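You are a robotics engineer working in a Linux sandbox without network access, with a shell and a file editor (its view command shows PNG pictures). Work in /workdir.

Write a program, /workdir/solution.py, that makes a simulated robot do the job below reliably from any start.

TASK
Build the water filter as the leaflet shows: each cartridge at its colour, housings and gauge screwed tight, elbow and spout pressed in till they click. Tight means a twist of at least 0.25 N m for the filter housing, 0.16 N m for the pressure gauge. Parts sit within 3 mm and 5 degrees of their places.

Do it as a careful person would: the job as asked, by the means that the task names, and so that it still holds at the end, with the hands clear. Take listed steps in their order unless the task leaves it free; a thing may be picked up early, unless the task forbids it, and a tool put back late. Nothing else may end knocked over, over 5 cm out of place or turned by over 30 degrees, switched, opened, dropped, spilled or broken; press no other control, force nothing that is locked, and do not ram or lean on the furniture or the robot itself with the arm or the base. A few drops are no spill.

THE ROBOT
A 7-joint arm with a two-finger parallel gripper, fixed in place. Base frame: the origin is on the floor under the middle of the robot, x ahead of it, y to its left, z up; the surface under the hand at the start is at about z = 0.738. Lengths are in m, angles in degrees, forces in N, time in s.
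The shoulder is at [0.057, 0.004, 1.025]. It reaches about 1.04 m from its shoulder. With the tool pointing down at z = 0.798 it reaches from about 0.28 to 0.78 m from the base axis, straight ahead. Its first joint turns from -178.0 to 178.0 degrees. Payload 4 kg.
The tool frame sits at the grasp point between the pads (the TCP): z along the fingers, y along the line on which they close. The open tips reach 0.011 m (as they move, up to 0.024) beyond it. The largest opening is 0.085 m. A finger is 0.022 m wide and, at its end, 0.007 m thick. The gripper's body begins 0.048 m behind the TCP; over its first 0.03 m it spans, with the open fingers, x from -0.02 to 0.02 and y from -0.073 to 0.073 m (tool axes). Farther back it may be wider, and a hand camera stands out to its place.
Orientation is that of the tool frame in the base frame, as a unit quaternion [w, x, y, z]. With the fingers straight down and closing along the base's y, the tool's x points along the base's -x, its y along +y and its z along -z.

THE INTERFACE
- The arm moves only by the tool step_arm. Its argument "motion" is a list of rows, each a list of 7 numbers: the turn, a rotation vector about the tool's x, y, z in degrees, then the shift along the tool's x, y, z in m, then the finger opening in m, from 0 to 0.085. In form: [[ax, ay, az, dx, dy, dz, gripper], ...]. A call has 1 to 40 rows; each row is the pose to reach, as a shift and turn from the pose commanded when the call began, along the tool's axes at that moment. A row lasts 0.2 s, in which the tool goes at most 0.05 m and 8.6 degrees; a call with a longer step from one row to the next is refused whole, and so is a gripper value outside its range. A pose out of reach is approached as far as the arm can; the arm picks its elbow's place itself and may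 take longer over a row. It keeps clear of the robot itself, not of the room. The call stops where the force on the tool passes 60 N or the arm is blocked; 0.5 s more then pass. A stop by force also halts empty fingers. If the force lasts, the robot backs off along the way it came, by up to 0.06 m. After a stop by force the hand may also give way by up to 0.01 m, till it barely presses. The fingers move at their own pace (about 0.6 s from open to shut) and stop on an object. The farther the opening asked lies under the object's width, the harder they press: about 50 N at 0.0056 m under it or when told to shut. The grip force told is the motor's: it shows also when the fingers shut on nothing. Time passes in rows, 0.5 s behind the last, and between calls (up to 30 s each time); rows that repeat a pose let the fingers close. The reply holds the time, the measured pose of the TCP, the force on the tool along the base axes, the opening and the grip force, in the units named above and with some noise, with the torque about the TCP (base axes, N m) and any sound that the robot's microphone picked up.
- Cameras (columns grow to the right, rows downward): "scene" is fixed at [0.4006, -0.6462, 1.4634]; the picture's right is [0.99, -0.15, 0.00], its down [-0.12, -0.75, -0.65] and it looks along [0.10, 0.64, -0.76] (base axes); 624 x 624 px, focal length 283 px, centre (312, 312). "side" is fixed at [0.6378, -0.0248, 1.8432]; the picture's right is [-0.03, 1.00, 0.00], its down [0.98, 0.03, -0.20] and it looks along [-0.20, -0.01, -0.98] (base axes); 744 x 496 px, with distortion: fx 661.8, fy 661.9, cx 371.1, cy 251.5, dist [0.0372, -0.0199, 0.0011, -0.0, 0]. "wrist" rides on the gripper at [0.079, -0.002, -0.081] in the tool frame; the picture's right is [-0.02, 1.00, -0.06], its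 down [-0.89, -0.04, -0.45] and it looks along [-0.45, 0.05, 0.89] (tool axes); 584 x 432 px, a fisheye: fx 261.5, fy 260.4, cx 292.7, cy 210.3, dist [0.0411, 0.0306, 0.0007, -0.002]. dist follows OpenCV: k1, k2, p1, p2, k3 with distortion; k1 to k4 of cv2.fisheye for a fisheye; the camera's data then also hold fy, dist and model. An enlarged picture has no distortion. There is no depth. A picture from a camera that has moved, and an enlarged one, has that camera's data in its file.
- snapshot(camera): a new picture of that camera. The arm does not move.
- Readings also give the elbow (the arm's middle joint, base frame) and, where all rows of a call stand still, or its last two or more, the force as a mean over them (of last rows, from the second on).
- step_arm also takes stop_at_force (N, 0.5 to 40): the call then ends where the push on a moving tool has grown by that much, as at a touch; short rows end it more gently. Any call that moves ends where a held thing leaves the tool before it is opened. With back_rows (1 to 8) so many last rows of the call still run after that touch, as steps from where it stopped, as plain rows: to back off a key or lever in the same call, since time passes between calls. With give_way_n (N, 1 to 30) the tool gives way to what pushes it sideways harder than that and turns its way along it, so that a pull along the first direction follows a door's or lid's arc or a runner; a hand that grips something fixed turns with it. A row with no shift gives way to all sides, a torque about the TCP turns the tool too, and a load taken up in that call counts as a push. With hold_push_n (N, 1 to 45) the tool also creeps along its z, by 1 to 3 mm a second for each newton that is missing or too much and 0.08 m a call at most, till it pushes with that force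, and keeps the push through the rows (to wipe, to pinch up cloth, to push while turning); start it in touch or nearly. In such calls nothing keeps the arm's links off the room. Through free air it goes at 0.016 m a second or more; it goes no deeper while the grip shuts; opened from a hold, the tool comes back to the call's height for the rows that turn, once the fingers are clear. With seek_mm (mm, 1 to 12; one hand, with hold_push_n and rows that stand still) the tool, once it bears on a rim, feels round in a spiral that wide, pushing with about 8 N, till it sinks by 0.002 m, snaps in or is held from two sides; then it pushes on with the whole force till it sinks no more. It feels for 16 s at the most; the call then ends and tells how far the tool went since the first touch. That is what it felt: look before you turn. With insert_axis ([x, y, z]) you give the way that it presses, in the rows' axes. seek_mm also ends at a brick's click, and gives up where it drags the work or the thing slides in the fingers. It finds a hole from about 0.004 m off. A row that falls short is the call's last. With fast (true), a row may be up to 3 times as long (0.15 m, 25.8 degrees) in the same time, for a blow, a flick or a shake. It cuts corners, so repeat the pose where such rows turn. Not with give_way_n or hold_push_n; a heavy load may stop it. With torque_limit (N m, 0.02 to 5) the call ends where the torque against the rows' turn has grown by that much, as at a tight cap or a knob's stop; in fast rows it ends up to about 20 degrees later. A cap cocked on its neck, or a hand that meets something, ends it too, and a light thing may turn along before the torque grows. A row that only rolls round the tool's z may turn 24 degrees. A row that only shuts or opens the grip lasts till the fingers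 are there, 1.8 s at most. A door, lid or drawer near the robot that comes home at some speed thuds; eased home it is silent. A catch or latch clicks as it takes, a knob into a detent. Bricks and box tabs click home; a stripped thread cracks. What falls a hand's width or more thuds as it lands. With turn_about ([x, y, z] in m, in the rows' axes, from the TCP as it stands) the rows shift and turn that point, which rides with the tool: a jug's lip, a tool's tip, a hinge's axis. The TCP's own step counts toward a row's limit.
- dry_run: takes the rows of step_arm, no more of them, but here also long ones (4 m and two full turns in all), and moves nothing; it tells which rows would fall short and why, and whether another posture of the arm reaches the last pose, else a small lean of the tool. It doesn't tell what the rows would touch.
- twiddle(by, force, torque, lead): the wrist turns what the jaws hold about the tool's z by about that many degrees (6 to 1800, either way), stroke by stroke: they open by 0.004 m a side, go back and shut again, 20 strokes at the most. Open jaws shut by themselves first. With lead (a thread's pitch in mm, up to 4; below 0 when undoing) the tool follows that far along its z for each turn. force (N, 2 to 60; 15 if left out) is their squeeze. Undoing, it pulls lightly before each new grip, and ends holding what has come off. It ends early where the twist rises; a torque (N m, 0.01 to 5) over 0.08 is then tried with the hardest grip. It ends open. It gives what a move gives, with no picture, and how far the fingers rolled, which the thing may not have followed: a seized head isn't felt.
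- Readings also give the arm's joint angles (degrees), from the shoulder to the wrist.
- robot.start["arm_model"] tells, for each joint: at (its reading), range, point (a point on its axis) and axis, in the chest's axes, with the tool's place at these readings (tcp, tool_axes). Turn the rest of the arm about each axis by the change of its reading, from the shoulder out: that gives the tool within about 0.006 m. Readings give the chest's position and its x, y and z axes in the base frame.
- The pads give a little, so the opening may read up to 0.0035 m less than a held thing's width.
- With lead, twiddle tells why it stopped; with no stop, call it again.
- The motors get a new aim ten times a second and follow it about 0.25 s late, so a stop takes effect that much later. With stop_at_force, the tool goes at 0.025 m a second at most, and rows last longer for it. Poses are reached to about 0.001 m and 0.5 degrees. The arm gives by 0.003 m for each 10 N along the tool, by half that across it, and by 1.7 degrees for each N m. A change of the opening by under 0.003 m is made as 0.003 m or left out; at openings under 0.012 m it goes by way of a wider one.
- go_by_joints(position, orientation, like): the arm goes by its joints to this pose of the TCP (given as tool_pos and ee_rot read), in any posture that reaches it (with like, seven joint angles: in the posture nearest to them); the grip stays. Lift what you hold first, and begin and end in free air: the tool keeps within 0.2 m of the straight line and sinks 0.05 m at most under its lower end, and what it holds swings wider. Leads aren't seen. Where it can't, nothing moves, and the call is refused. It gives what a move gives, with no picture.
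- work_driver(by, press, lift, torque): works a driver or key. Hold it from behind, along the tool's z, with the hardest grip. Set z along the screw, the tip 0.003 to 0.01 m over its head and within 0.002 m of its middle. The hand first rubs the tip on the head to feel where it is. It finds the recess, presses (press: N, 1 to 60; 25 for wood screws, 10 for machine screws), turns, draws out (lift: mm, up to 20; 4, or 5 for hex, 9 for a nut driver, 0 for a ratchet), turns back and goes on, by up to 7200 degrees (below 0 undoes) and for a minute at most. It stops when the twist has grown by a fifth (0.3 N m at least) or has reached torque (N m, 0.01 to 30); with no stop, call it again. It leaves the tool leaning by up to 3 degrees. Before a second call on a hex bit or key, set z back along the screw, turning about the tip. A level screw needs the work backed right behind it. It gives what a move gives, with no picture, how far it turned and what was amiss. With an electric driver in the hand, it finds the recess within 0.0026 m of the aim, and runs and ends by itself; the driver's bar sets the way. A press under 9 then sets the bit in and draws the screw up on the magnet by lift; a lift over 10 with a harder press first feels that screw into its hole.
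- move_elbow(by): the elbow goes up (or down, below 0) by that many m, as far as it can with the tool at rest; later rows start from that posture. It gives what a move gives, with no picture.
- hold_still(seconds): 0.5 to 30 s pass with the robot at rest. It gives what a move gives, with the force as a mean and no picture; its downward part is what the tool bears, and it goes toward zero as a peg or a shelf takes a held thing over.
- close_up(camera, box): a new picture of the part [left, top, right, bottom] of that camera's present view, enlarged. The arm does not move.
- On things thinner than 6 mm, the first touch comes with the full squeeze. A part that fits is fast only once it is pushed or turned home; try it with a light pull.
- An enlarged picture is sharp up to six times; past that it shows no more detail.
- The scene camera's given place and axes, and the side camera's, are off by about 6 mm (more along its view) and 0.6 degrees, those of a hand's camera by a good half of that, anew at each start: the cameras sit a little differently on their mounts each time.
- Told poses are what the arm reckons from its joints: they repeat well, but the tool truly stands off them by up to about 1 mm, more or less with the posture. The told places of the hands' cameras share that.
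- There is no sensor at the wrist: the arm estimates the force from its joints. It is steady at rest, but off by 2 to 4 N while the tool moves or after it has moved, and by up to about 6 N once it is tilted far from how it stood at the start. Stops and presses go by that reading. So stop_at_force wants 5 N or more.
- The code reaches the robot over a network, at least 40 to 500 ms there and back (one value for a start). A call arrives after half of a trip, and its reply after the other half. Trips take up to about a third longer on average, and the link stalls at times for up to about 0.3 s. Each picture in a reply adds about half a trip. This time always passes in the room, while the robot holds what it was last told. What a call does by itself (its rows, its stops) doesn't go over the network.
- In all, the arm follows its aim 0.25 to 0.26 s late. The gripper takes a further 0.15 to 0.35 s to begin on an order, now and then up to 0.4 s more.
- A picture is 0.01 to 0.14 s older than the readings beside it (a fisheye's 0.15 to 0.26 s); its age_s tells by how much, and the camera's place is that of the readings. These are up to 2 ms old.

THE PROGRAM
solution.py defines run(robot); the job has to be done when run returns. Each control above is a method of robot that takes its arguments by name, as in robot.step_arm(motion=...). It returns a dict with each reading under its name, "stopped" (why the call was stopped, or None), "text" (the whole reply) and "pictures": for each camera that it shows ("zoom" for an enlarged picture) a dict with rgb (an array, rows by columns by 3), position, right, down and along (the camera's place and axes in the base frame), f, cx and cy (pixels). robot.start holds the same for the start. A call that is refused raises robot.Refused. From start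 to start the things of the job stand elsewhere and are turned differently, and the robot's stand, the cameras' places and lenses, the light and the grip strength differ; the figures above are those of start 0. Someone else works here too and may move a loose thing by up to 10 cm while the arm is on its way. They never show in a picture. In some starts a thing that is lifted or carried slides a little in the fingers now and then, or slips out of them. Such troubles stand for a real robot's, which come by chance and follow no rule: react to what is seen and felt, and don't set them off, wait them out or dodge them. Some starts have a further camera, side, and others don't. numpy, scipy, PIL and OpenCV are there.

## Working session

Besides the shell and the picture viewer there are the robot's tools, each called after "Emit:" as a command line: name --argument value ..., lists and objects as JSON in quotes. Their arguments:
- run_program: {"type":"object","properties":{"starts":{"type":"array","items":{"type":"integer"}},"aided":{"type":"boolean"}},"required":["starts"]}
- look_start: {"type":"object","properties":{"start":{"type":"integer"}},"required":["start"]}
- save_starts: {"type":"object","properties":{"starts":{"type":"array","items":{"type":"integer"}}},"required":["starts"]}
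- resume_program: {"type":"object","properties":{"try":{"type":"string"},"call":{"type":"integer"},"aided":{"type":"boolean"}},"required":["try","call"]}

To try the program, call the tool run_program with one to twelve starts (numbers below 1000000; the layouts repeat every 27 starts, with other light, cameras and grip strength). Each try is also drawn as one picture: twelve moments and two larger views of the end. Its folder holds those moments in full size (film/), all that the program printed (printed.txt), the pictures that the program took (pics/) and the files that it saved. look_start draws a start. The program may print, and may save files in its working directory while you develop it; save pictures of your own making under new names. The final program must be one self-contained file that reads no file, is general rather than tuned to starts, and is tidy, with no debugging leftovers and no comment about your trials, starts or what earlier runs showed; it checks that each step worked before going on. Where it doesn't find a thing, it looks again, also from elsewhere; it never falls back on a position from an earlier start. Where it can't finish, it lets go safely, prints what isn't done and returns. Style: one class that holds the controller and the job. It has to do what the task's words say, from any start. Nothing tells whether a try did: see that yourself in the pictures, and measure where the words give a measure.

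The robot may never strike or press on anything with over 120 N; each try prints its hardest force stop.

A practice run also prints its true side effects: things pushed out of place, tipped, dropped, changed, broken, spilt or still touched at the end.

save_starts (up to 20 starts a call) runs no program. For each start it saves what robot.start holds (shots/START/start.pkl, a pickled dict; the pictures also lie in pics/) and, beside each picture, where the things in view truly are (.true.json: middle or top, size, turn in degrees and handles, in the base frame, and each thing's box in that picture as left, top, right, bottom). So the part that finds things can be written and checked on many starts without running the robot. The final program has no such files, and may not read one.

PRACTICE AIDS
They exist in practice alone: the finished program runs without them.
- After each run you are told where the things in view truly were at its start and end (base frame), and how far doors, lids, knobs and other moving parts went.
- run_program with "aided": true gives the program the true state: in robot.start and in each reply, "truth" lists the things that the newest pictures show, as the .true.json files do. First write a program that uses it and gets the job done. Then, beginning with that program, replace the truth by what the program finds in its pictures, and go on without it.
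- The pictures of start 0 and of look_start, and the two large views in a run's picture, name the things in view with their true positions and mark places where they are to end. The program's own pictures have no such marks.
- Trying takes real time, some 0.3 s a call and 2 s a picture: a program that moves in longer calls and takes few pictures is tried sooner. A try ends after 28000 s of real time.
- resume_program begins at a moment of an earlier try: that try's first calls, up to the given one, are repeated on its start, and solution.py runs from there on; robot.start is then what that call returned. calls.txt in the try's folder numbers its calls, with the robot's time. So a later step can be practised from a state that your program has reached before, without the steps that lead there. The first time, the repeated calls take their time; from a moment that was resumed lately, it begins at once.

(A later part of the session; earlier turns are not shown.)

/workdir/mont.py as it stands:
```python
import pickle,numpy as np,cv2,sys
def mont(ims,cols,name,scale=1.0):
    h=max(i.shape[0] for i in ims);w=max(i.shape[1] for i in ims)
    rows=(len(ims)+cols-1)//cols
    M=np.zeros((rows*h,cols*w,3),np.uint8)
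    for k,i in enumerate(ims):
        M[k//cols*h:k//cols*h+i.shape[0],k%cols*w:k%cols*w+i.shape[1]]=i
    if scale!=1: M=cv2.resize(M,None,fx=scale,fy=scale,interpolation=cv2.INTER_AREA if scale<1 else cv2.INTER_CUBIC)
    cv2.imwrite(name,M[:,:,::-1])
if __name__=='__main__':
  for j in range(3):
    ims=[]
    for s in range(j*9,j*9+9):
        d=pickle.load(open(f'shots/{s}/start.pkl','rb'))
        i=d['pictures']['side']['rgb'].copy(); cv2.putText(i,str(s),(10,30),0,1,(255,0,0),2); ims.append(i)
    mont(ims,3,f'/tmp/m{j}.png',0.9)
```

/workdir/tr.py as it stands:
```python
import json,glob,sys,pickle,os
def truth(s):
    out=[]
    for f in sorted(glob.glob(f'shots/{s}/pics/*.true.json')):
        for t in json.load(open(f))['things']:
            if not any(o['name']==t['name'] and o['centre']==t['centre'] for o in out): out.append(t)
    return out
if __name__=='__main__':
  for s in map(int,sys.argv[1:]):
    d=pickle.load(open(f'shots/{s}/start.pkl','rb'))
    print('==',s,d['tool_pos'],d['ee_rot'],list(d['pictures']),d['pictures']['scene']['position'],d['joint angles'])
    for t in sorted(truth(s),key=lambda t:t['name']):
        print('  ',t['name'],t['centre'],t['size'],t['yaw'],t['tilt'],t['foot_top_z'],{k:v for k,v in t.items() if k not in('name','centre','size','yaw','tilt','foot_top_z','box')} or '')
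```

View /tmp/m0.png

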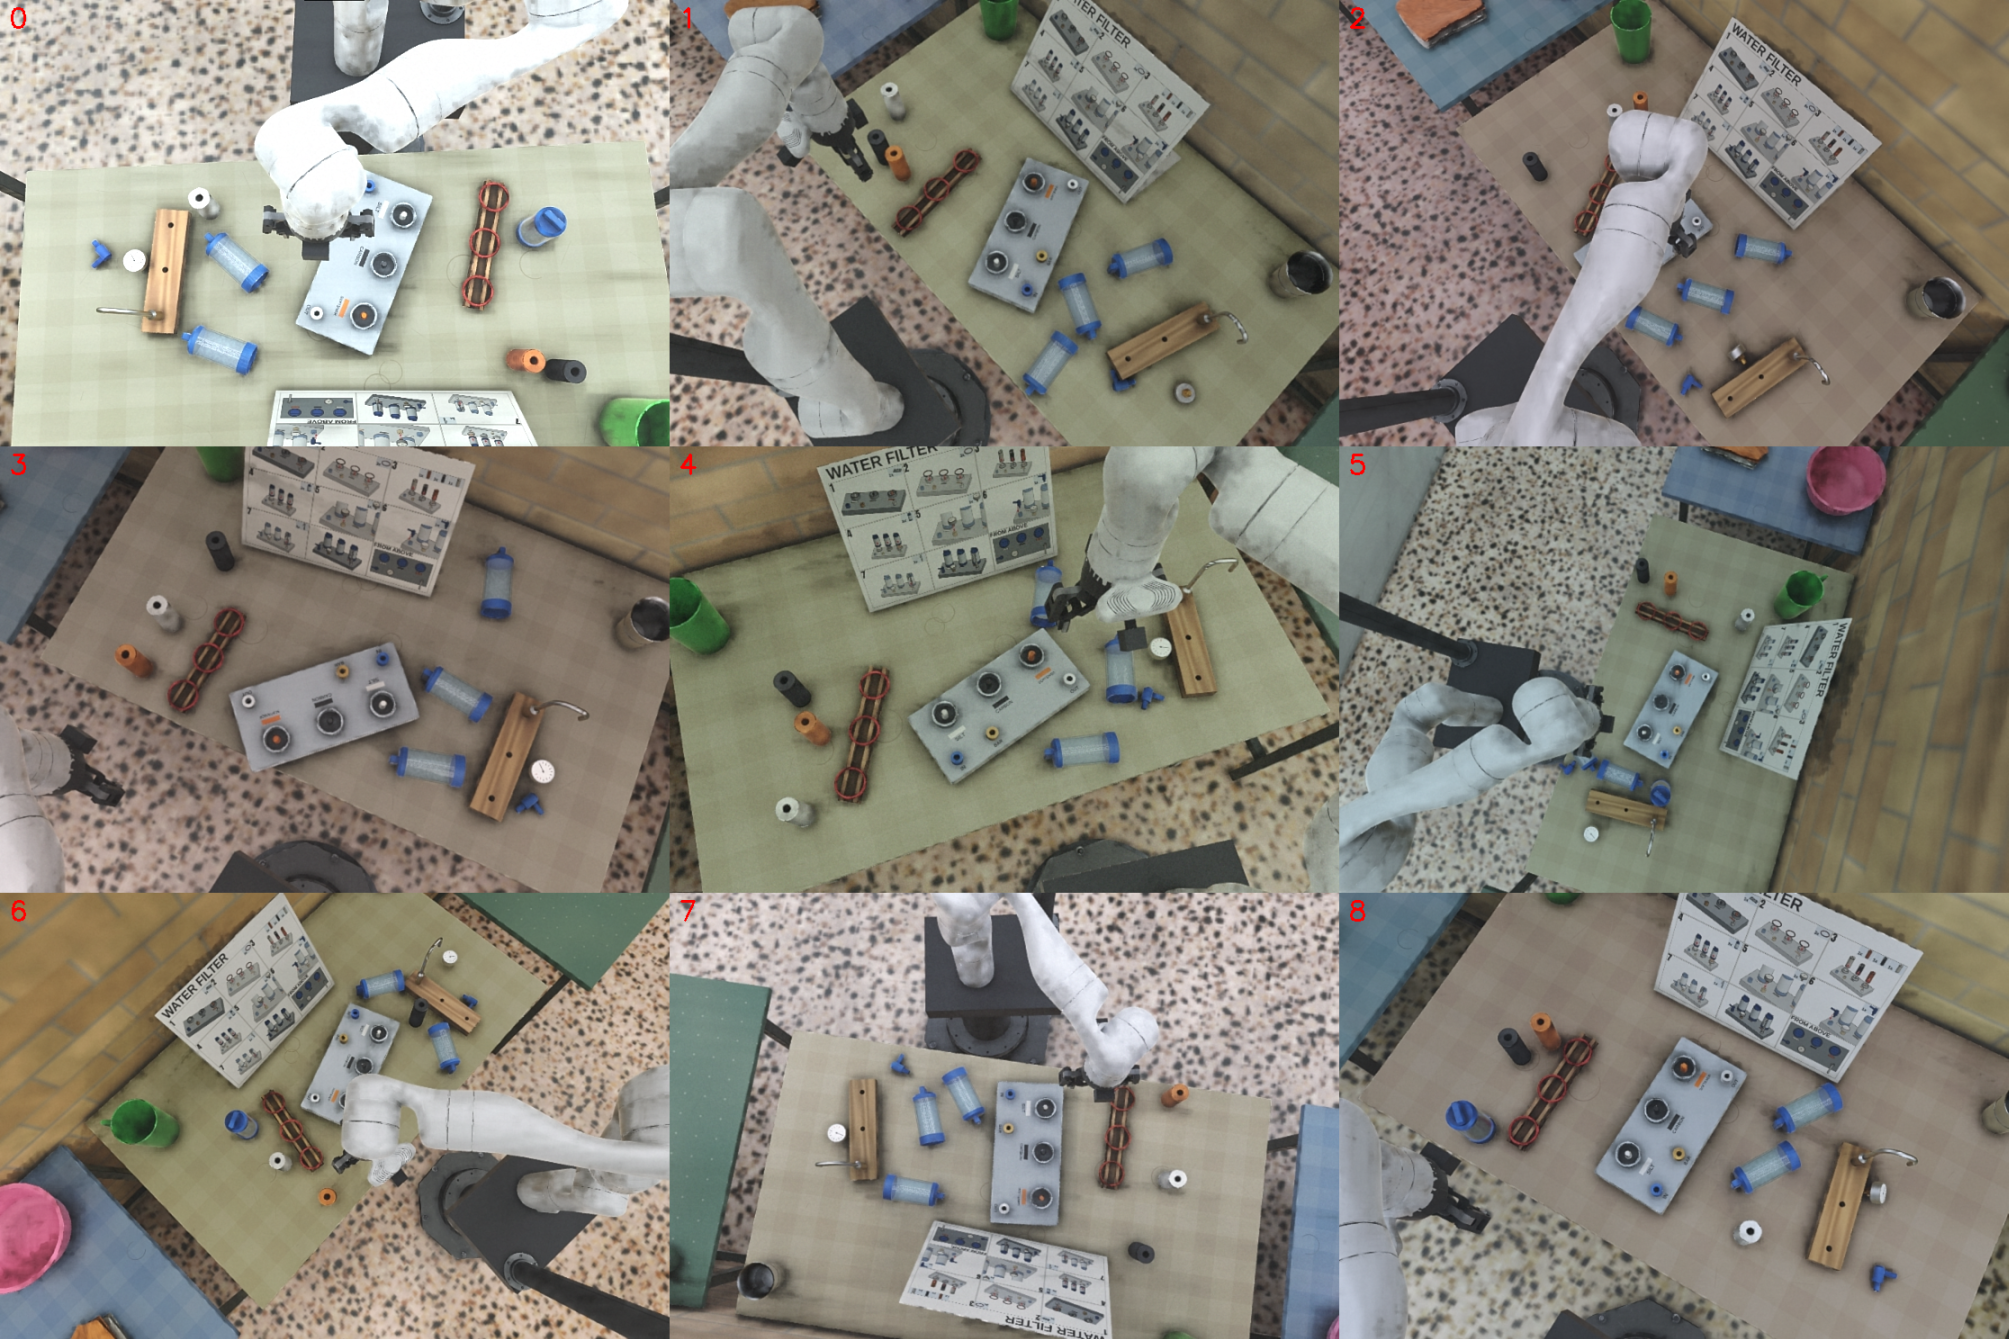

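View /tmp/m1.png

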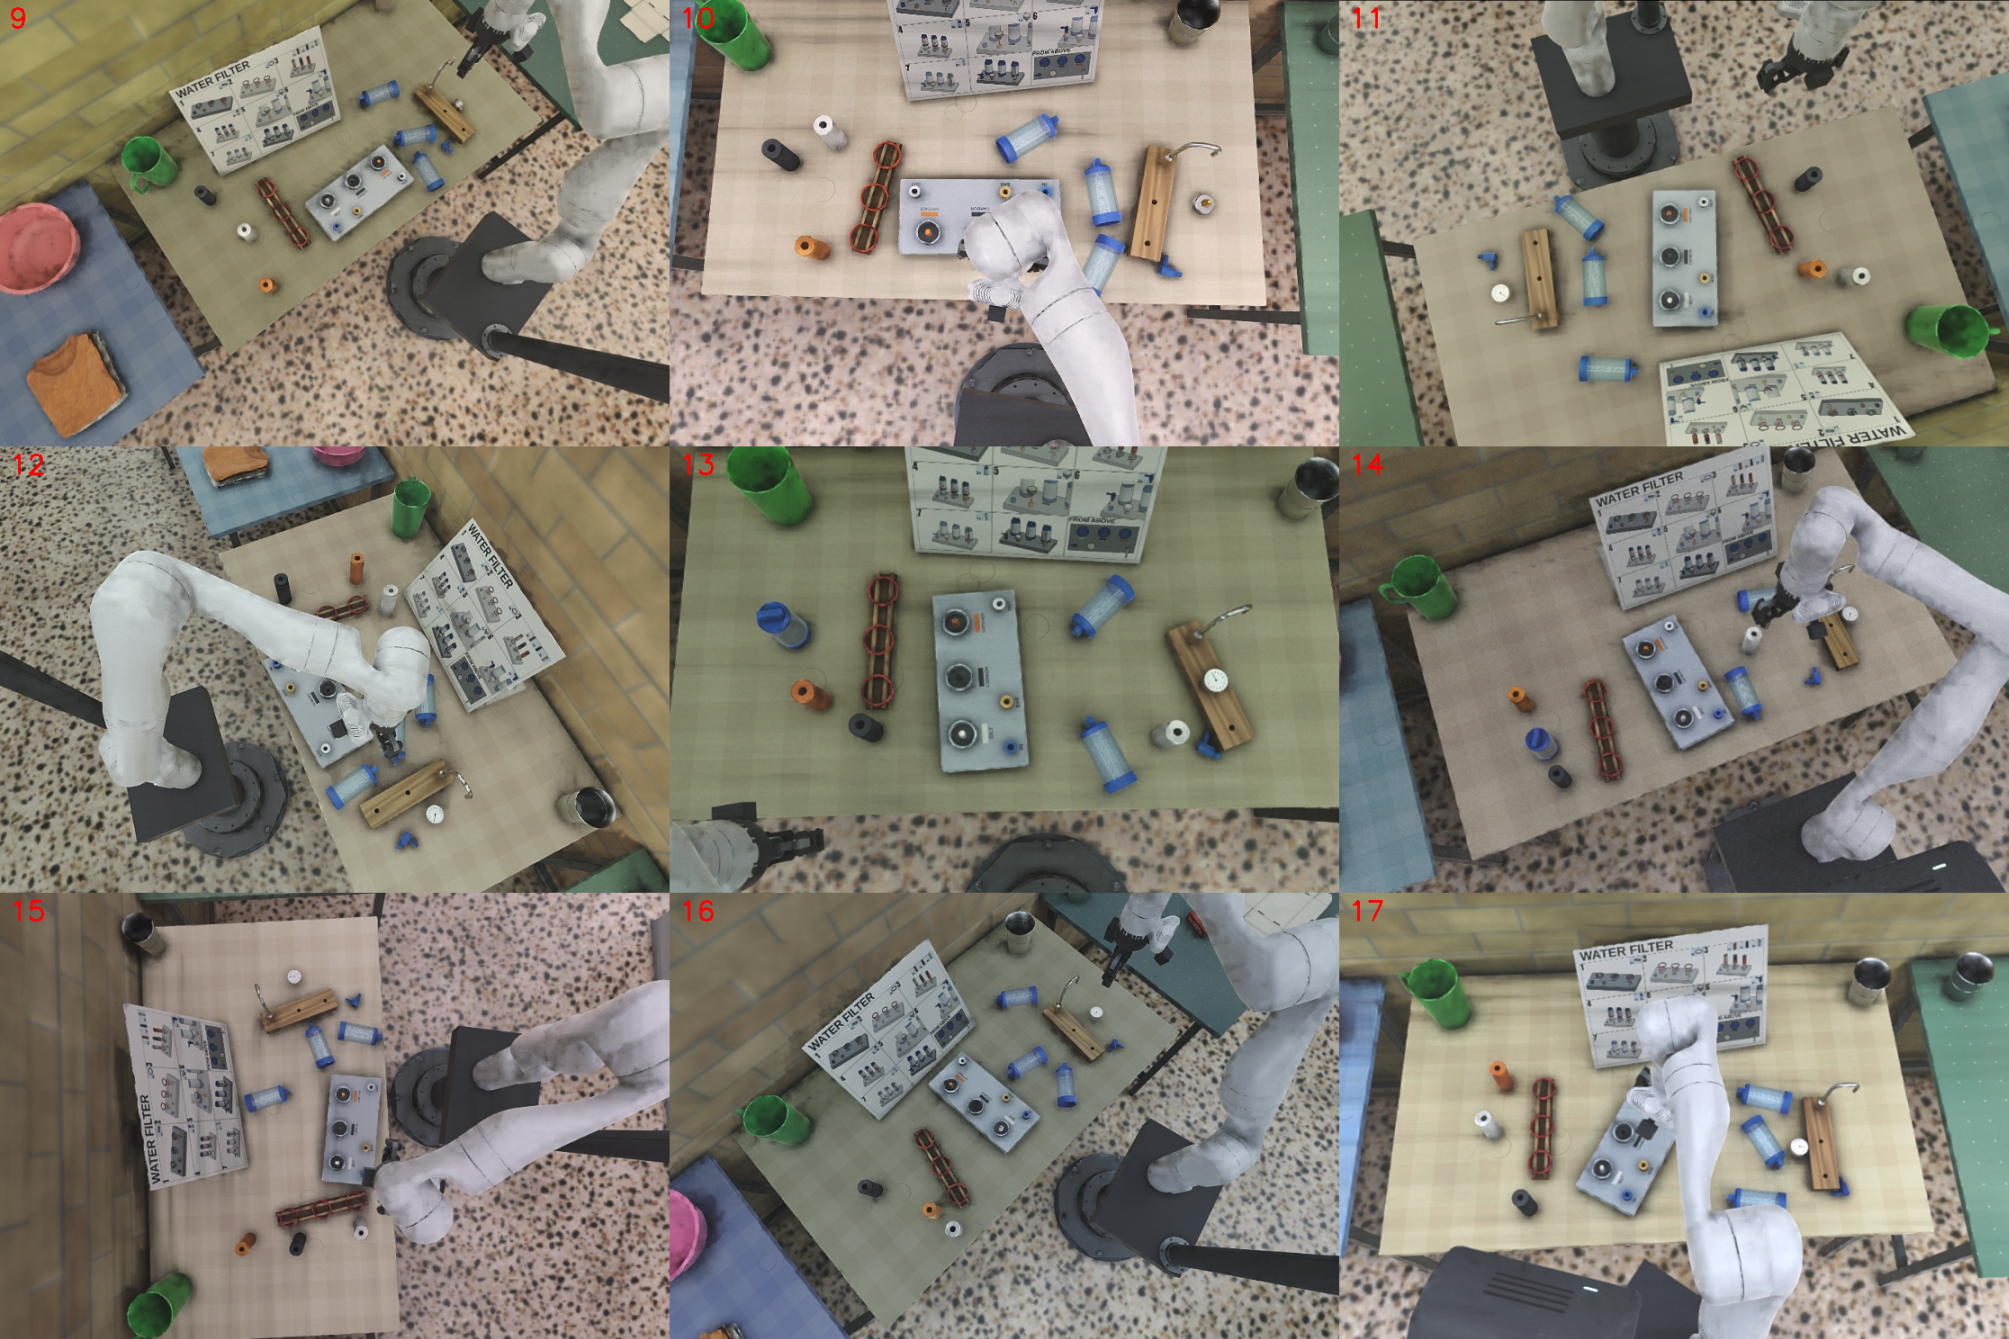

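View /tmp/m2.png

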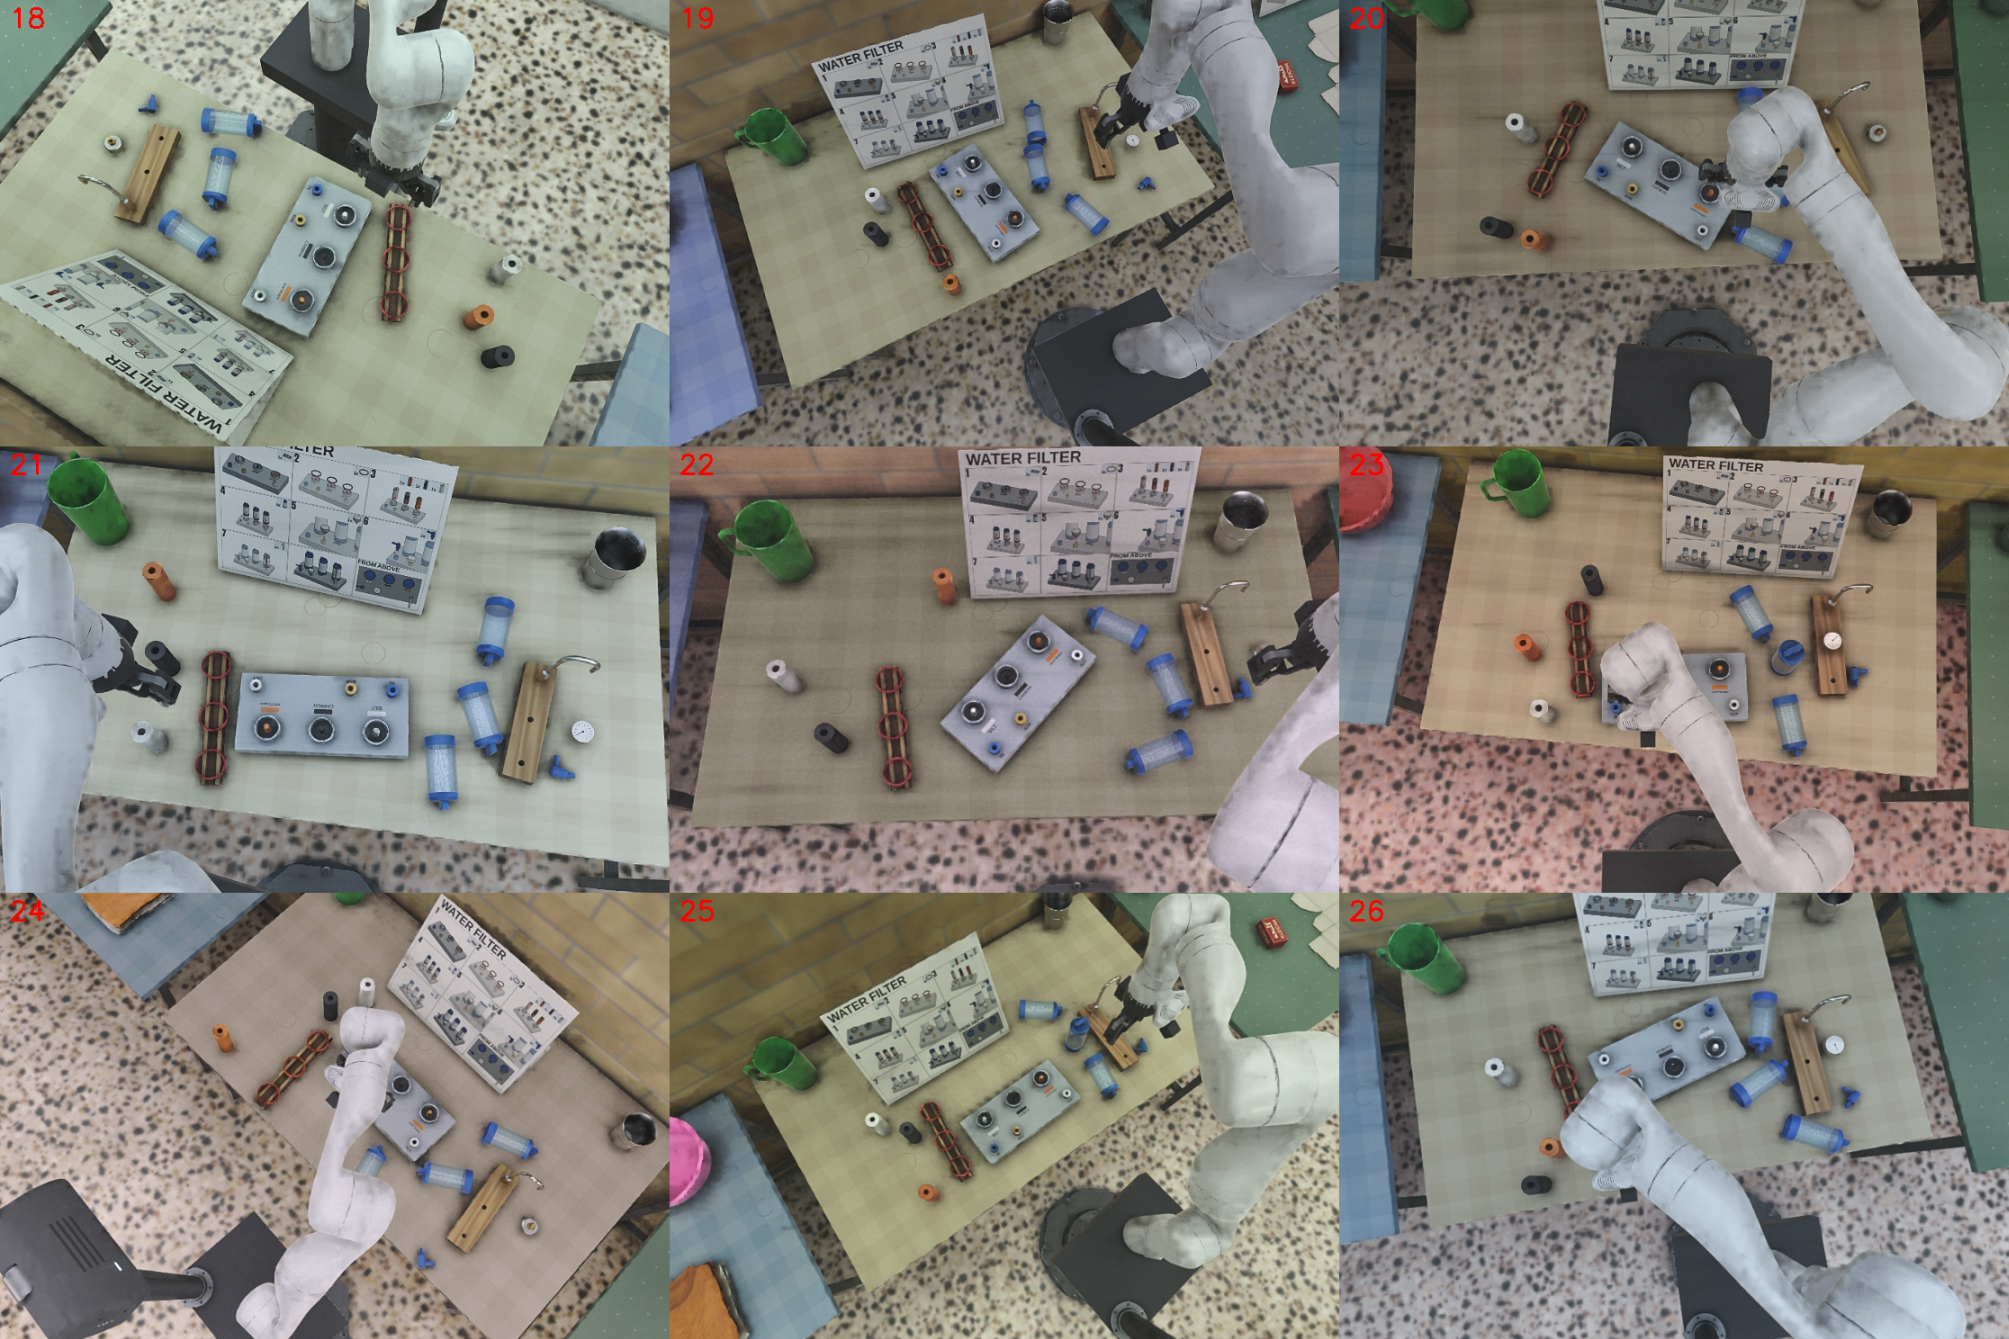

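```bash
cd /workdir && python3 - <<'E'
from tr import truth
import numpy as np
for s in range(27):
    T=truth(s)
    g=lambda n:[t for t in T if n in t['name']]
    f=lambda t:f"({t['centre'][0]:.2f},{t['centre'][1]:.2f}|{t['yaw']:.0f},{t['tilt']})"
    b=g('base')[0]
    print(s,'s=%.3f'%(b['size'][0]/.32),'z%.3f'%b['foot_top_z'][0],'B',f(b),'H',*[f(t) for t in g('housing')],'G',*[f(t)+str(t['foot_top_z'][0]) for t in g('gauge')],'E',*[f(t) for t in g('elbow')],'S',*[f(t) for t in g('spout')],'C',[t['tilt'] for t in g('cartr')], 'R',[t['tilt'] for t in g('ring')],'L',*[f(t) for t in g('leaf')])
E
```

```text
0 s=0.981 z0.738 B (0.48,0.03|-20,0) H (0.41,0.34|-134,0) (0.48,-0.22|-129,91) (0.64,-0.23|-108,91) G (0.49,-0.39|-14,0)0.738 E (0.48,-0.47|135,90) S (0.59,-0.37|-2,4) C [0, 0, 0] R [0, 0, 0] L (0.80,0.09|-88,0)
1 s=1.041 z0.740 B (0.54,0.10|28,0) H (0.38,-0.15|-166,91) (0.51,-0.10|-111,91) (0.68,-0.10|160,91) G (0.56,-0.36|-114,180)0.74 E (0.48,-0.26|-113,90) S (0.68,-0.30|-12,4) C [0, 0, 0] R [0, 0, 0] L
2 s=0.966 z0.741 B (0.50,0.12|-8,0) H (0.38,-0.04|-69,91) (0.51,-0.07|118,91) (0.68,-0.10|-57,91) G (0.46,-0.22|-8,90)0.738 E (0.34,-0.19|106,90) S (0.54,-0.33|-13,4) C [0, 0, 0] R [0, 0, 0] L
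3 s=1.072 z0.737 B (0.49,0.22|140,0) H (0.49,-0.01|112,91) (0.65,0.02|89,91) (0.90,0.05|24,91) G (0.60,-0.20|-173,0)0.737 E (0.53,-0.22|69,90) S (0.69,-0.16|6,4) C [0, 0, 0] R [0, 0, 0] L
4 s=1.012 z0.731 B (0.49,0.22|-67,0) H (0.37,0.09|84,91) (0.51,-0.03|-14,91) (0.70,0.07|-19,91) G (0.53,-0.11|26,0)0.731 E (0.44,-0.07|59,90) S (0.63,-0.22|-7,4) C [0, 0, 0] R [0, 0, 0] L
5 s=1.028 z0.739 B (0.62,0.10|70,0) H (0.38,-0.07|39,91) (0.51,-0.13|-11,91) (0.63,-0.15|-29,0) G (0.45,-0.30|96,0)0.739 E (0.34,-0.12|-27,90) S (0.62,-0.26|-5,4) C [0, 0, 0] R [0, 0, 0] L
6 s=1.041 z0.742 B (0.64,0.15|116,0) H (0.50,-0.08|155,91) (0.68,0.48|-58,0) (0.77,-0.07|65,91) G (0.70,-0.28|13,0)0.742 E (0.56,-0.24|-76,90) S (0.71,-0.19|10,4) C [0, 0, 0] R [0, 0, 0] L
7 s=1.062 z0.746 B (0.53,0.12|-5,0) H (0.40,-0.03|25,91) (0.43,-0.12|-170,91) (0.62,-0.15|79,91) G (0.47,-0.34|-158,0)0.746 E (0.30,-0.18|-28,90) S (0.55,-0.31|1,4) C [0, 0, 0] R [0, 0, 0] L
8 s=0.997 z0.742 B (0.56,0.23|0,0) H (0.36,0.54|-126,0) (0.57,0.03|149,91) (0.71,0.02|148,91) G (0.64,-0.16|155,56)0.723 E (0.51,-0.25|107,90) S (0.68,-0.14|11,5) C [0, 0, 0] R [0, 0, 0] L
9 s=0.963 z0.733 B (0.50,0.09|-101,0) H (0.39,-0.09|-22,91) (0.49,-0.15|52,91) (0.66,-0.19|61,91) G (0.45,-0.33|153,56)0.714 E (0.39,-0.21|83,90) S (0.54,-0.33|-9,4) C [0, 0, 0] R [0, 0, 0] L
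10 s=1.062 z0.739 B (0.53,0.24|99,0) H (0.46,-0.02|163,91) (0.62,-0.00|18,91) (0.72,0.17|-49,91) G (0.64,-0.23|119,180)0.739 E (0.49,-0.18|176,90) S (0.71,-0.16|-2,4) C [0, 0, 0] R [0, 0, 0] L
11 s=0.963 z0.747 B (0.54,0.08|163,0) H (0.38,-0.13|-147,91) (0.53,-0.13|168,91) (0.73,-0.15|71,91) G (0.50,-0.34|175,0)0.747 E (0.42,-0.36|162,90) S (0.57,-0.29|-8,4) C [0, 0, 0] R [0, 0, 0] L
12 s=1.072 z0.735 B (0.45,0.05|-81,0) H (0.46,-0.20|13,91) (0.61,-0.12|-114,91) (0.73,-0.07|-112,91) G (0.62,-0.34|10,0)0.735 E (0.53,-0.38|118,90) S (0.68,-0.29|7,4) C [0, 0, 0] R [0, 0, 0] L
13 s=0.984 z0.736 B (0.56,0.08|-4,0) H (0.40,-0.12|17,91) (0.70,0.40|-90,0) (0.65,-0.15|126,91) G (0.49,-0.32|150,0)0.75 E (0.39,-0.30|144,90) S (0.58,-0.33|13,5) C [0, 0, 0] R [0, 0, 0] L
14 s=0.931 z0.746 B (0.50,0.17|7,0) H (0.41,0.04|-179,91) (0.46,0.50|-28,0) (0.62,-0.10|-101,91) G (0.50,-0.28|-83,0)0.746 E (0.40,-0.13|-103,90) S (0.57,-0.26|-1,4) C [0, 0, 0] R [0, 0, 0] L (0.82,0.02|-89,0)
15 s=0.947 z0.733 B (0.43,0.21|-88,0) H (0.44,-0.07|177,91) (0.56,-0.02|-61,91) (0.68,0.15|-156,91) G (0.65,-0.20|149,0)0.733 E (0.47,-0.17|158,90) S (0.71,-0.10|27,4) C [0, 0, 0] R [0, 0, 0] L
16 s=0.966 z0.732 B (0.60,0.10|-9,0) H (0.42,-0.08|-55,91) (0.56,-0.07|66,91) (0.70,-0.25|43,91) G (0.46,-0.34|-144,0)0.732 E (0.36,-0.28|6,90) S (0.56,-0.30|-15,4) C [0, 0, 0] R [0, 0, 0] L
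17 s=0.953 z0.733 B (0.36,0.37|6,0) H (0.39,0.08|116,91) (0.52,0.13|-117,91) (0.61,0.19|110,91) G (0.55,0.06|72,0)0.733 E (0.53,-0.06|-44,90) S (0.68,0.05|35,4) C [0, 0, 0] R [0, 0, 0] L (0.68,0.48|-47,0)
18 s=0.941 z0.749 B (0.49,0.23|8,0) H (0.34,-0.07|117,91) (0.46,-0.01|26,91) (0.59,0.02|90,91) G (0.52,-0.26|119,180)0.749 E (0.40,-0.26|126,90) S (0.61,-0.15|17,4) C [0, 0, 0] R [0, 0, 0] L
19 s=0.972 z0.739 B (0.56,0.17|-170,0) H (0.41,-0.06|19,91) (0.57,-0.00|166,91) (0.71,-0.06|-19,91) G (0.54,-0.28|-55,0)0.739 E (0.41,-0.26|19,90) S (0.66,-0.25|-17,4) C [0, 0, 0] R [0, 0, 0] L
20 s=1.019 z0.742 B (0.53,0.15|-116,0) H (0.42,-0.08|70,91) (0.56,-0.09|61,91) (0.70,-0.04|-175,91) G (0.70,-0.33|-75,180)0.742 E (0.52,-0.32|153,90) S (0.74,-0.23|28,4) C [0, 0, 0] R [0, 0, 0] L (0.87,0.10|-84,0)
21 s=0.975 z0.732 B (0.48,0.09|103,0) H (0.44,-0.15|-163,91) (0.55,-0.20|-150,91) (0.73,-0.18|-179,91) G (0.58,-0.37|-94,0)0.732 E (0.51,-0.36|-177,90) S (0.66,-0.31|-1,4) C [0, 0, 0] R [0, 0, 0] L
22 s=0.928 z0.742 B (0.58,0.07|-50,0) H (0.42,-0.16|102,91) (0.54,-0.22|-170,91) (0.69,-0.14|52,91) G (0.59,-0.42|-162,180)0.742 E (0.53,-0.35|-86,90) S (0.68,-0.34|-2,4) C [0, 0, 0] R [0, 0, 0] L
23 s=1.050 z0.735 B (0.53,0.05|-89,0) H (0.44,-0.21|-170,91) (0.59,-0.20|-62,0) (0.70,-0.14|-153,91) G (0.63,-0.31|85,0)0.749 E (0.56,-0.38|92,90) S (0.72,-0.34|1,4) C [0, 0, 0] R [0, 0, 0] L
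24 s=0.994 z0.741 B (0.60,0.20|-89,0) H (0.43,0.10|19,91) (0.56,-0.03|126,91) (0.74,-0.08|-67,91) G (0.63,-0.26|101,180)0.741 E (0.40,-0.14|136,90) S (0.67,-0.16|10,4) C [0, 0, 0] R [0, 0, 0] L (0.92,0.23|-89,0)
25 s=0.981 z0.732 B (0.51,0.01|-94,0) H (0.43,-0.23|163,91) (0.57,-0.26|-100,0) (0.71,-0.24|-134,91) G (0.51,-0.42|-174,0)0.732 E (0.43,-0.39|-123,90) S (0.59,-0.38|-9,4) C [0, 0, 0] R [0, 0, 0] L
26 s=1.069 z0.744 B (0.58,0.17|108,0) H (0.35,-0.15|-115,91) (0.49,-0.04|-63,91) (0.63,-0.07|166,91) G (0.55,-0.22|-30,0)0.744 E (0.43,-0.24|-134,90) S (0.62,-0.18|3,4) C [0, 0, 0] R [0, 0, 0] L
```

```bash
cd /workdir && cat > solution.py <<'E'
import numpy as np, cv2, pickle
from scipy.spatial.transform import Rotation as Rot
def q2R(q): return Rot.from_quat([q[1],q[2],q[3],q[0]]).as_matrix()
def run(robot):
    r=robot.start
    print({k:v for k,v in r.items() if k not in('pictures',)})
    print(dir(robot))
    st={'p':np.array(r['tool_pos']),'R':q2R(r['ee_rot'])}
    def move(p,R,g=0.085):
        p=np.array(p);dp=st['R'].T@(p-st['p']);rv=Rot.from_matrix(st['R'].T@R).as_rotvec(degrees=True)
        n=int(max(np.linalg.norm(dp)/0.045,np.linalg.norm(rv)/8,0))+1
        rr=robot.step_arm(motion=[[*(rv*k/n),*(dp*k/n),g] for k in range(1,n+1)])
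        st['p']=p;st['R']=R
        print(rr['text'],list(rr['pictures']),list(rr))
        return rr
    D=np.diag([-1.,1,-1])
    def down(yaw=0,pitch=0): return Rot.from_euler('ZY',[yaw,-pitch],degrees=True).as_matrix()@D
    move([0.53,0.086,1.02],down(0,45))
    for b in ([146,20,438,236],[146,50,292,158],[292,50,438,158],[146,140,292,248],[292,140,438,248]):
        z=robot.close_up(camera='wrist',box=b)
        print(z['text'],{k:(v if k!='rgb' else v.shape) for k,v in z['pictures']['zoom'].items()})
    for p in ([0.5,0.03,0.92],[0.46,0.25,0.90],[0.5,-0.2,0.95],[0.5,-0.43,0.93]):
        move(p,down())
        z=robot.close_up(camera='wrist',box=[146,20,438,236])
E
```

```text
(no output)
```

Emit:
run_program --starts '[0]' --aided true

```text
start 0: the program ran to its end; ended at 15 s after 14 calls; force stops 0; side effects: none; picture: runs/003_start0/film.png
truly, at the start (base frame, m): filter base middle [0.476, 0.026, 0.767], turned -20.0 degrees; sealing ring middle [0.348, 0.266, 0.757], turned 108.0 degrees; white cartridge middle [0.389, -0.271, 0.787], turned -59.0 degrees; sealing ring middle [0.436, 0.247, 0.757], turned 91.0 degrees; black cartridge middle [0.66, 0.372, 0.787], turned -175.0 degrees; sealing ring middle [0.526, 0.233, 0.757], turned 61.0 degrees; orange cartridge middle [0.645, 0.305, 0.787], turned 153.0 degrees; filter housing middle [0.412, 0.338, 0.802], turned -134.0 degrees; filter housing middle [0.484, -0.216, 0.765], turned -129.0 degrees; filter housing middle [0.644, -0.232, 0.765], turned -108.0 degrees; pressure gauge middle [0.495, -0.392, 0.757], turned -14.0 degrees; inlet elbow middle [0.481, -0.473, 0.745], turned 135.0 degrees; swan-neck spout middle [0.591, -0.371, 0.823], turned -2.0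 degrees; fitting block middle [0.508, -0.339, 0.751], turned -92.0 degrees; leaflet middle [0.804, 0.086, 0.871], turned -88.0 degrees; seal rest middle [0.436, 0.249, 0.746], turned -100.0 degrees
truly, at the end (base frame, m): filter base middle [0.476, 0.026, 0.767], turned -20.0 degrees; sealing ring middle [0.348, 0.266, 0.757], turned 108.0 degrees; white cartridge middle [0.389, -0.271, 0.787], turned -59.0 degrees; sealing ring middle [0.436, 0.247, 0.757], turned 91.0 degrees; black cartridge middle [0.66, 0.372, 0.787], turned -175.0 degrees; sealing ring middle [0.526, 0.233, 0.757], turned 61.0 degrees; orange cartridge middle [0.645, 0.305, 0.787], turned 153.0 degrees; filter housing middle [0.412, 0.338, 0.802], turned -134.0 degrees; filter housing middle [0.484, -0.216, 0.765], turned -129.0 degrees; filter housing middle [0.644, -0.232, 0.765], turned -108.0 degrees; pressure gauge middle [0.495, -0.392, 0.757], turned -14.0 degrees; inlet elbow middle [0.481, -0.473, 0.745], turned 135.0 degrees; swan-neck spout middle [0.591, -0.371, 0.823], turned -2.0 degrees; fitting block middle [0.508, -0.339, 0.751], turned -92.0 degrees
f: [50.0, -320.0]
chest position: [0.0001, -0.0002, 1.0249]
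chest axes: [[1.0, 0.0, 0.0], [0.0, 1.0, 0.0], [0.0, 0.0, 1.0]] [] ['stopped', 'text', 'time_s', 'tool_pos', 'ee_rot', 'force', 'torque', 'finger_gap', 'grip_force', 'joint angles', 'elbow', "joints allow a turn about the tool's z of", 'chest position', 'chest axes', 'truth', 'pictures']
time_s: 8.3
tool_pos: [0.461, 0.2496, 0.901]
ee_rot: [-0.001, 0.001, 1.0, 0.001]
force: [-0.2, 1.2, 0.4]
torque: [-0.32, 0.04, 0.07]
finger_gap: 0.0852
grip_force: 0.0
joint angles: [-108.8, -56.8, -95.9, 92.5, -56.9, 83.8, -162.4]
elbow: [0.1629, 0.3398, 1.2499]
joints allow a turn about the tool's z of: [20.0, -360.0]
chest position: [0.0001, -0.0002, 1.0249]
chest axes: [[1.0, 0.0, 0.0], [0.0, 1.0, 0.0], [0.0, 0.0, 1.0]] [] ['stopped', 'text', 'time_s', 'tool_pos', 'ee_rot', 'force', 'torque', 'finger_gap', 'grip_force', 'joint angles', 'elbow', "joints allow a turn about the tool's z of", 'chest position', 'chest axes', 'truth', 'pictures']
time_s: 12.2
tool_pos: [0.501, -0.199, 0.9501]
ee_rot: [-0.001, 0.001, 1.0, 0.001]
force: [-0.1, -0.3, 0.2]
torque: [-0.02, 0.05, 0.09]
finger_gap: 0.0852
grip_force: 0.0
joint angles: [-167.2, -48.8, -102.0, 85.5, -47.7, 84.1, -114.2]
elbow: [0.37, 0.0841, 1.2971]
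joints allow a turn about the tool's z of: [70.0, -300.0]
chest position: [0.0001, -0.0002, 1.0249]
chest axes: [[1.0, 0.0, 0.0], [0.0, 1.0, 0.0], [0.0, 0.0, 1.0]] [] ['stopped', 'text', 'time_s', 'tool_pos', 'ee_rot', 'force', 'torque', 'finger_gap', 'grip_force', 'joint angles', 'elbow', "joints allow a turn about the tool's z of", 'chest position', 'chest axes', 'truth', 'pictures']
time_s: 14.9
tool_pos: [0.5007, -0.2634, 0.9447]
ee_rot: [-0.001, -0.004, 1.0, 0.001]
force: [0.5, -0.5, 1.3]
torque: [0.05, 0.14, 0.01]
finger_gap: 0.0852
grip_force: 0.0
joint angles: [-175.5, -60.1, -89.5, 79.6, -60.5, 95.7, -102.9]
elbow: [0.4259, 0.04, 1.229]
out of reach, approached as far as the arm can: row 2 (row 2: joint 1 at its end (1 is at the shoulder); short by 0.013 m and 0.0 degrees)
joints allow a turn about the tool's z of: [70.0, -270.0]
chest position: [0.0001, -0.0002, 1.0249]
chest axes: [[1.0, 0.0, 0.0], [0.0, 1.0, 0.0], [0.0, 0.0, 1.0]] [] ['stopped', 'text', 'time_s', 'tool_pos', 'ee_rot', 'force', 'torque', 'finger_gap', 'grip_force', 'joint angles', 'elbow', 'out of reach, approached as far as the arm can', "joints allow a turn about the tool's z of", 'chest position', 'chest axes', 'truth', 'pictures']
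```

```bash
cd /workdir && ls runs/003_start0 runs/003_start0/*/; cat runs/003_start0/calls.txt | cut -c1-200; cut -c1-900 runs/003_start0/printed.txt | head -50
```

```text
runs/003_start0:
calls.txt
film
film.png
pics
printed.txt
solution.py

runs/003_start0/film/:
00_0s.png
01_0s.png
02_5s.png
03_5s.png
04_5s.png
05_5s.png
06_12s.png
07_12s.png
08_12s.png
09_12s.png
10_15s.png
11_15s.png

runs/003_start0/pics/:
000_scene.json
000_scene.png
000_side.json
000_side.png
000_wrist.json
000_wrist.png
002_zoom.json
002_zoom.png
003_zoom.json
003_zoom.png
004_zoom.json
004_zoom.png
005_zoom.json
005_zoom.png
006_zoom.json
006_zoom.png
009_zoom.json
009_zoom.png
011_zoom.json
011_zoom.png
014_zoom.json
014_zoom.png
016_zoom.json
016_zoom.png
1 1.9 s step_arm
2 2.2 s close_up
3 2.5 s close_up
4 2.8 s close_up
5 3.1 s close_up
6 3.5 s close_up
7 5.5 s step_arm
8 5.7 s close_up
9 8.3 s step_arm
10 8.5 s close_up
11 12.2 s step_arm
12 12.4 s close_up
13 14.9 s step_arm
14 15.1 s close_up
{'stopped': None, 'text': 'time_s: 0.0\ntool_pos: [0.4788, -0.0517, 1.0358]\nee_rot: [0.0, 0.0, 1.0, 0.0]\nforce: [0.0, 0.0, 0.0]\ntorque: [0.0, 0.0, 0.0]\nfinger_gap: 0.0852\ngrip_force: 0.1\njoint angles: [-141.3, -42.6, -87.6, 87.4, -42.6, 93.5, -128.8]\nelbow: [0.2778, 0.1899, 1.3299]\nchest position: [0.0001, -0.0002, 1.0249]\nchest axes: [[1.0, 0.0003, 0.0], [-0.0003, 1.0, 0.0], [0.0, 0.0, 1.0]]', 'time_s': 0.0, 'tool_pos': [0.4788, -0.0517, 1.0358], 'ee_rot': [0.0, 0.0, 1.0, 0.0], 'force': [0.0, 0.0, 0.0], 'torque': [0.0, 0.0, 0.0], 'finger_gap': 0.0852, 'grip_force': 0.1, 'joint angles': [-141.3, -42.6, -87.6, 87.4, -42.6, 93.5, -128.8], 'elbow': [0.2778, 0.1899, 1.3299], 'chest position': [0.0001, -0.0002, 1.0249], 'chest axes': [[1.0, 0.0003, 0.0], [-0.0003, 1.0, 0.0], [0.0, 0.0, 1.0]],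 'truth': [{'name': 'filter base', 'centre': [0.476, 0.026, 0.767], 'size': [0.314, 0.147, 0.
['Refused', '__class__', '__copy__', '__deepcopy__', '__delattr__', '__dict__', '__dir__', '__doc__', '__eq__', '__firstlineno__', '__format__', '__ge__', '__getattr__', '__getattribute__', '__getstate__', '__gt__', '__hash__', '__init__', '__init_subclass__', '__le__', '__lt__', '__module__', '__ne__', '__new__', '__reduce__', '__reduce_ex__', '__repr__', '__setattr__', '__sizeof__', '__static_attributes__', '__str__', '__subclasshook__', '__weakref__', '_answer', '_n', 'start']
time_s: 1.9
tool_pos: [0.5298, 0.0853, 1.0205]
ee_rot: [0.382, 0.0, 0.924, -0.001]
force: [0.8, 0.1, 0.1]
torque: [-0.16, 0.15, 0.02]
finger_gap: 0.0852
grip_force: 0.0
joint angles: [-97.3, -41.8, -74.6, 125.6, -84.2, 45.1, -114.7]
elbow: [0.086, 0.284, 1.3339]
joints allow a turn about the tool's z of: [60.0, -360.0]
chest position: [0.0001, -0.0002, 1.0249]
chest axes: [[1.0, 0.0, 0.0], [0.0, 1.0, 0.0], [0.0, 0.0, 1.0]] [] ['stopped', 'text', 'time_s', 'tool_pos', 'ee_rot', 'force', 'torque', 'finger_gap', 'grip_force', 'joint angles', 'elbow', "joints allow a turn about the tool's z of", 'chest position', 'chest axes', 'truth', 'pictures']
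1.53 times; it has an f, cx and cy of its own {'position': array([0.4163, 0.085 , 1.0229]), 'right': array([-0.0327,  0.9979,  0.0573]), 'down': array([ 0.3173, -0.0439,  0.9473]), 'along': array([ 0.9477,  0.0491, -0.3152]), 'f': 400.5, 'cx': 293.5, 'cy': 461.4, 'age_s': 0.203, 'rgb': (584, 584, 3)}
3.22 times; it has an f, cx and cy of its own {'position': array([0.4165, 0.0849, 1.0229]), 'right': array([-0.0328,  0.9979,  0.0574]), 'down': array([ 0.3175, -0.0439,  0.9472]), 'along': array([ 0.9477,  0.0493, -0.3154]), 'f': 842.6, 'cx': 586.2, 'cy': 699.2, 'age_s': 0.171, 'rgb': (584, 584, 3)}
3.23 times; it has an f, cx and cy of its own {'position': array([0.4165, 0.0848, 1.0229]), 'right': array([-0.033 ,  0.9979,  0.0572]), 'down': array([ 0.3177, -0.0437,  0.9472]), 'along': array([ 0.9476,  0.0494, -0.3156]), 'f': 845.5, 'cx': 2.2, 'cy': 700.0, 'age_s': 0.202, 'rgb': (584, 584, 3)}
3.56 times; it has an f, cx and cy of its own {'position': array([0.4165, 0.0848, 1.0229]), 'right': array([-0.033 ,  0.9979,  0.0571]), 'down': array([ 0.3177, -0.0436,  0.9472]), 'along': array([ 0.9476,  0.0494, -0.3156]), 'f': 930.6, 'cx': 586.5, 'cy': 358.4, 'age_s': 0.177, 'rgb': (584, 584, 3)}
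3.57 times; it has an f, cx and cy of its own {'position': array([0.4165, 0.0848, 1.0229]), 'right': array([-0.033 ,  0.9979,  0.0571]), 'down': array([ 0.3177, -0.0436,  0.9472]), 'along': array([ 0.9476,  0.0493, -0.3156]), 'f': 932.7, 'cx': 2.5, 'cy': 358.6, 'age_s': 0.185, 'rgb': (584, 584, 3)}
time_s: 5.5
tool_pos: [0.5002, 0.0295, 0.9204]
ee_rot: [-0.003, 0.002, 1.0, 0.001]
force: [-0.2, 1.0, 0.4]
torque: [-0.1, 0.08, 0.02]
finger_gap: 0.0852
grip_force: 0.1
joint angles: [-134.1, -50.8, -96.6, 96.8, -51.1, 80.9, -134.9]
elbow: [0.2809, 0.245, 1.286]
joints allow a turn about the tool's z of: [50.0, -320.0]
chest position: [0.0001, -0.0002, 1.0249]
chest axes: [[1.0, 0.0, 0.0], [0.0, 1.0, 0.0], [0.0, 0.0, 1.0]] [] ['stopped', 'text', 'time_s', 'tool_pos', 'ee_rot', 'force', 'torque', 'finger_gap', 'grip_force', 'joint angles', 'elbow', "joints allow a turn about the tool's z of", 'chest position', 'chest axes', 'truth', 'pictures']
time_s: 8.3
tool_pos: [0.461, 0.2496, 0.901]
ee_rot: [-0.001, 0.001, 1.0, 0.001]
force: [-0.2, 1.2, 0.4]
torque: [-0.32, 0.04, 0.07]
finger_gap: 0.0852
grip_force: 0.0
joint angles: [-108.8, -56.8, -95.9, 92.5, -56.9, 83.8, -162.4]
elbow: [0.1629, 0.3398, 1.2499]
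joints allow a turn about the tool's z of: [20.0, -360.0]
chest position: [0.0001, -0.0002, 1.0249]
chest axes: [[1.0, 0.0, 0.0], [0.0, 1.0, 0.0], [0.0, 0.0, 1.0]] [] ['stopped', 'text', 'time_s', 'tool_pos', 'ee_rot', 'force', 'torque', 'finger_gap', 'grip_force', 'joint angles', 'elbow', "joints allow a turn about the tool's z of", 'chest position', 'chest axes', 'truth', 'pictures']
time_s: 12.2
tool_pos: [0.501, -0.199, 0.9501]
ee_rot: [-0.001, 0.001, 1.0, 0.001]
force: [-0.1, -0.3, 0.2]
torque: [-0.02, 0.05, 0.09]
finger_gap: 0.0852
grip_force: 0.0
```

View /workdir/runs/003_start0/film.png

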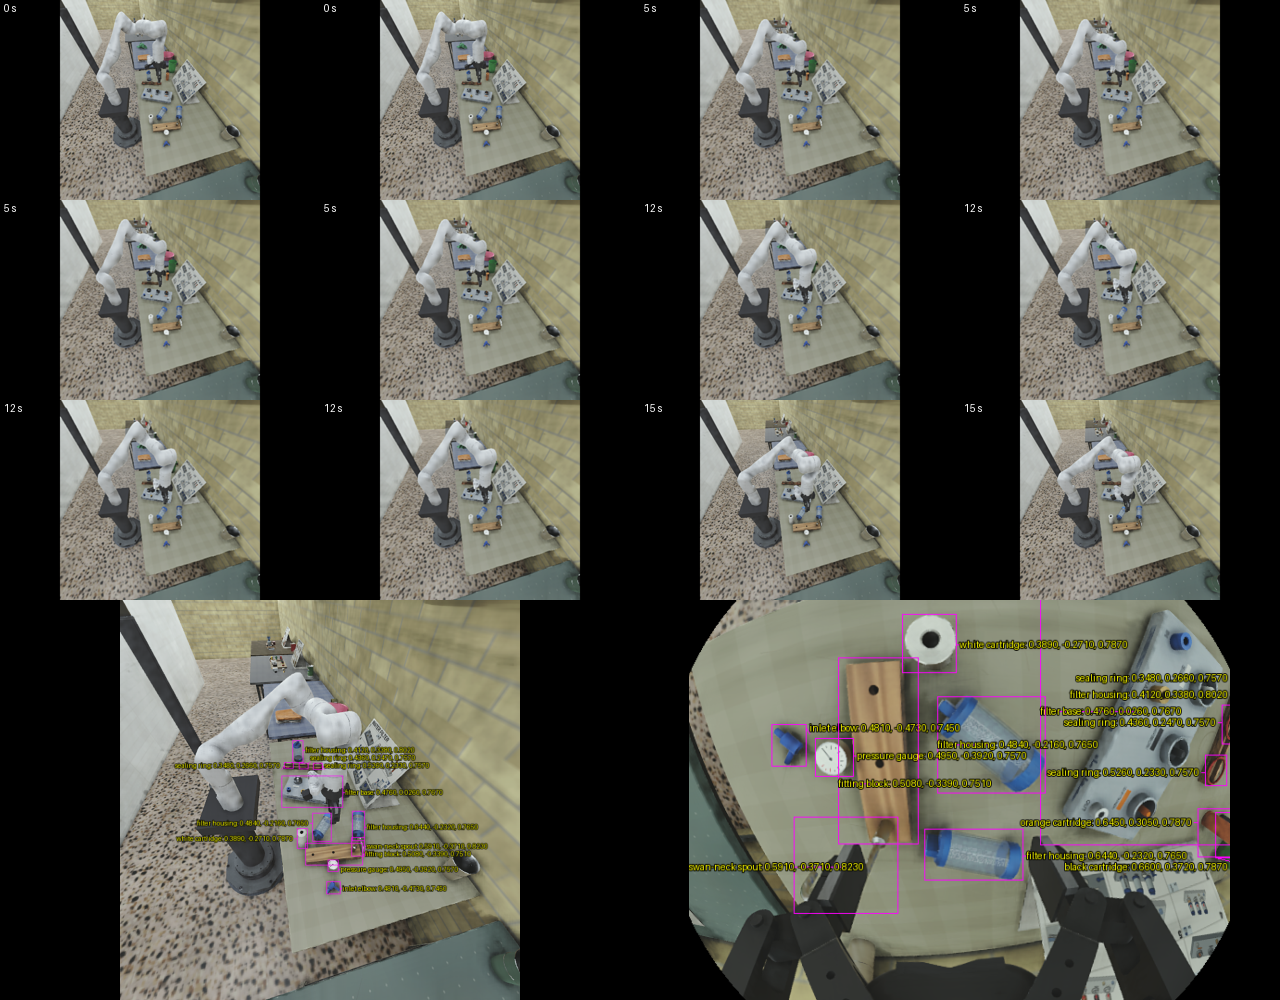

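```bash
cd /workdir && python3 - <<'E'
from mont import mont
import cv2
L=lambda n:cv2.imread(f'runs/003_start0/pics/{n:03d}_zoom.png')[:,:,::-1]
mont([L(i) for i in (3,4,2,5,6)],3,'/tmp/a.png')
mont([L(i) for i in (9,11,14,16)],2,'/tmp/b.png')
E
```

```text
(no output)
```

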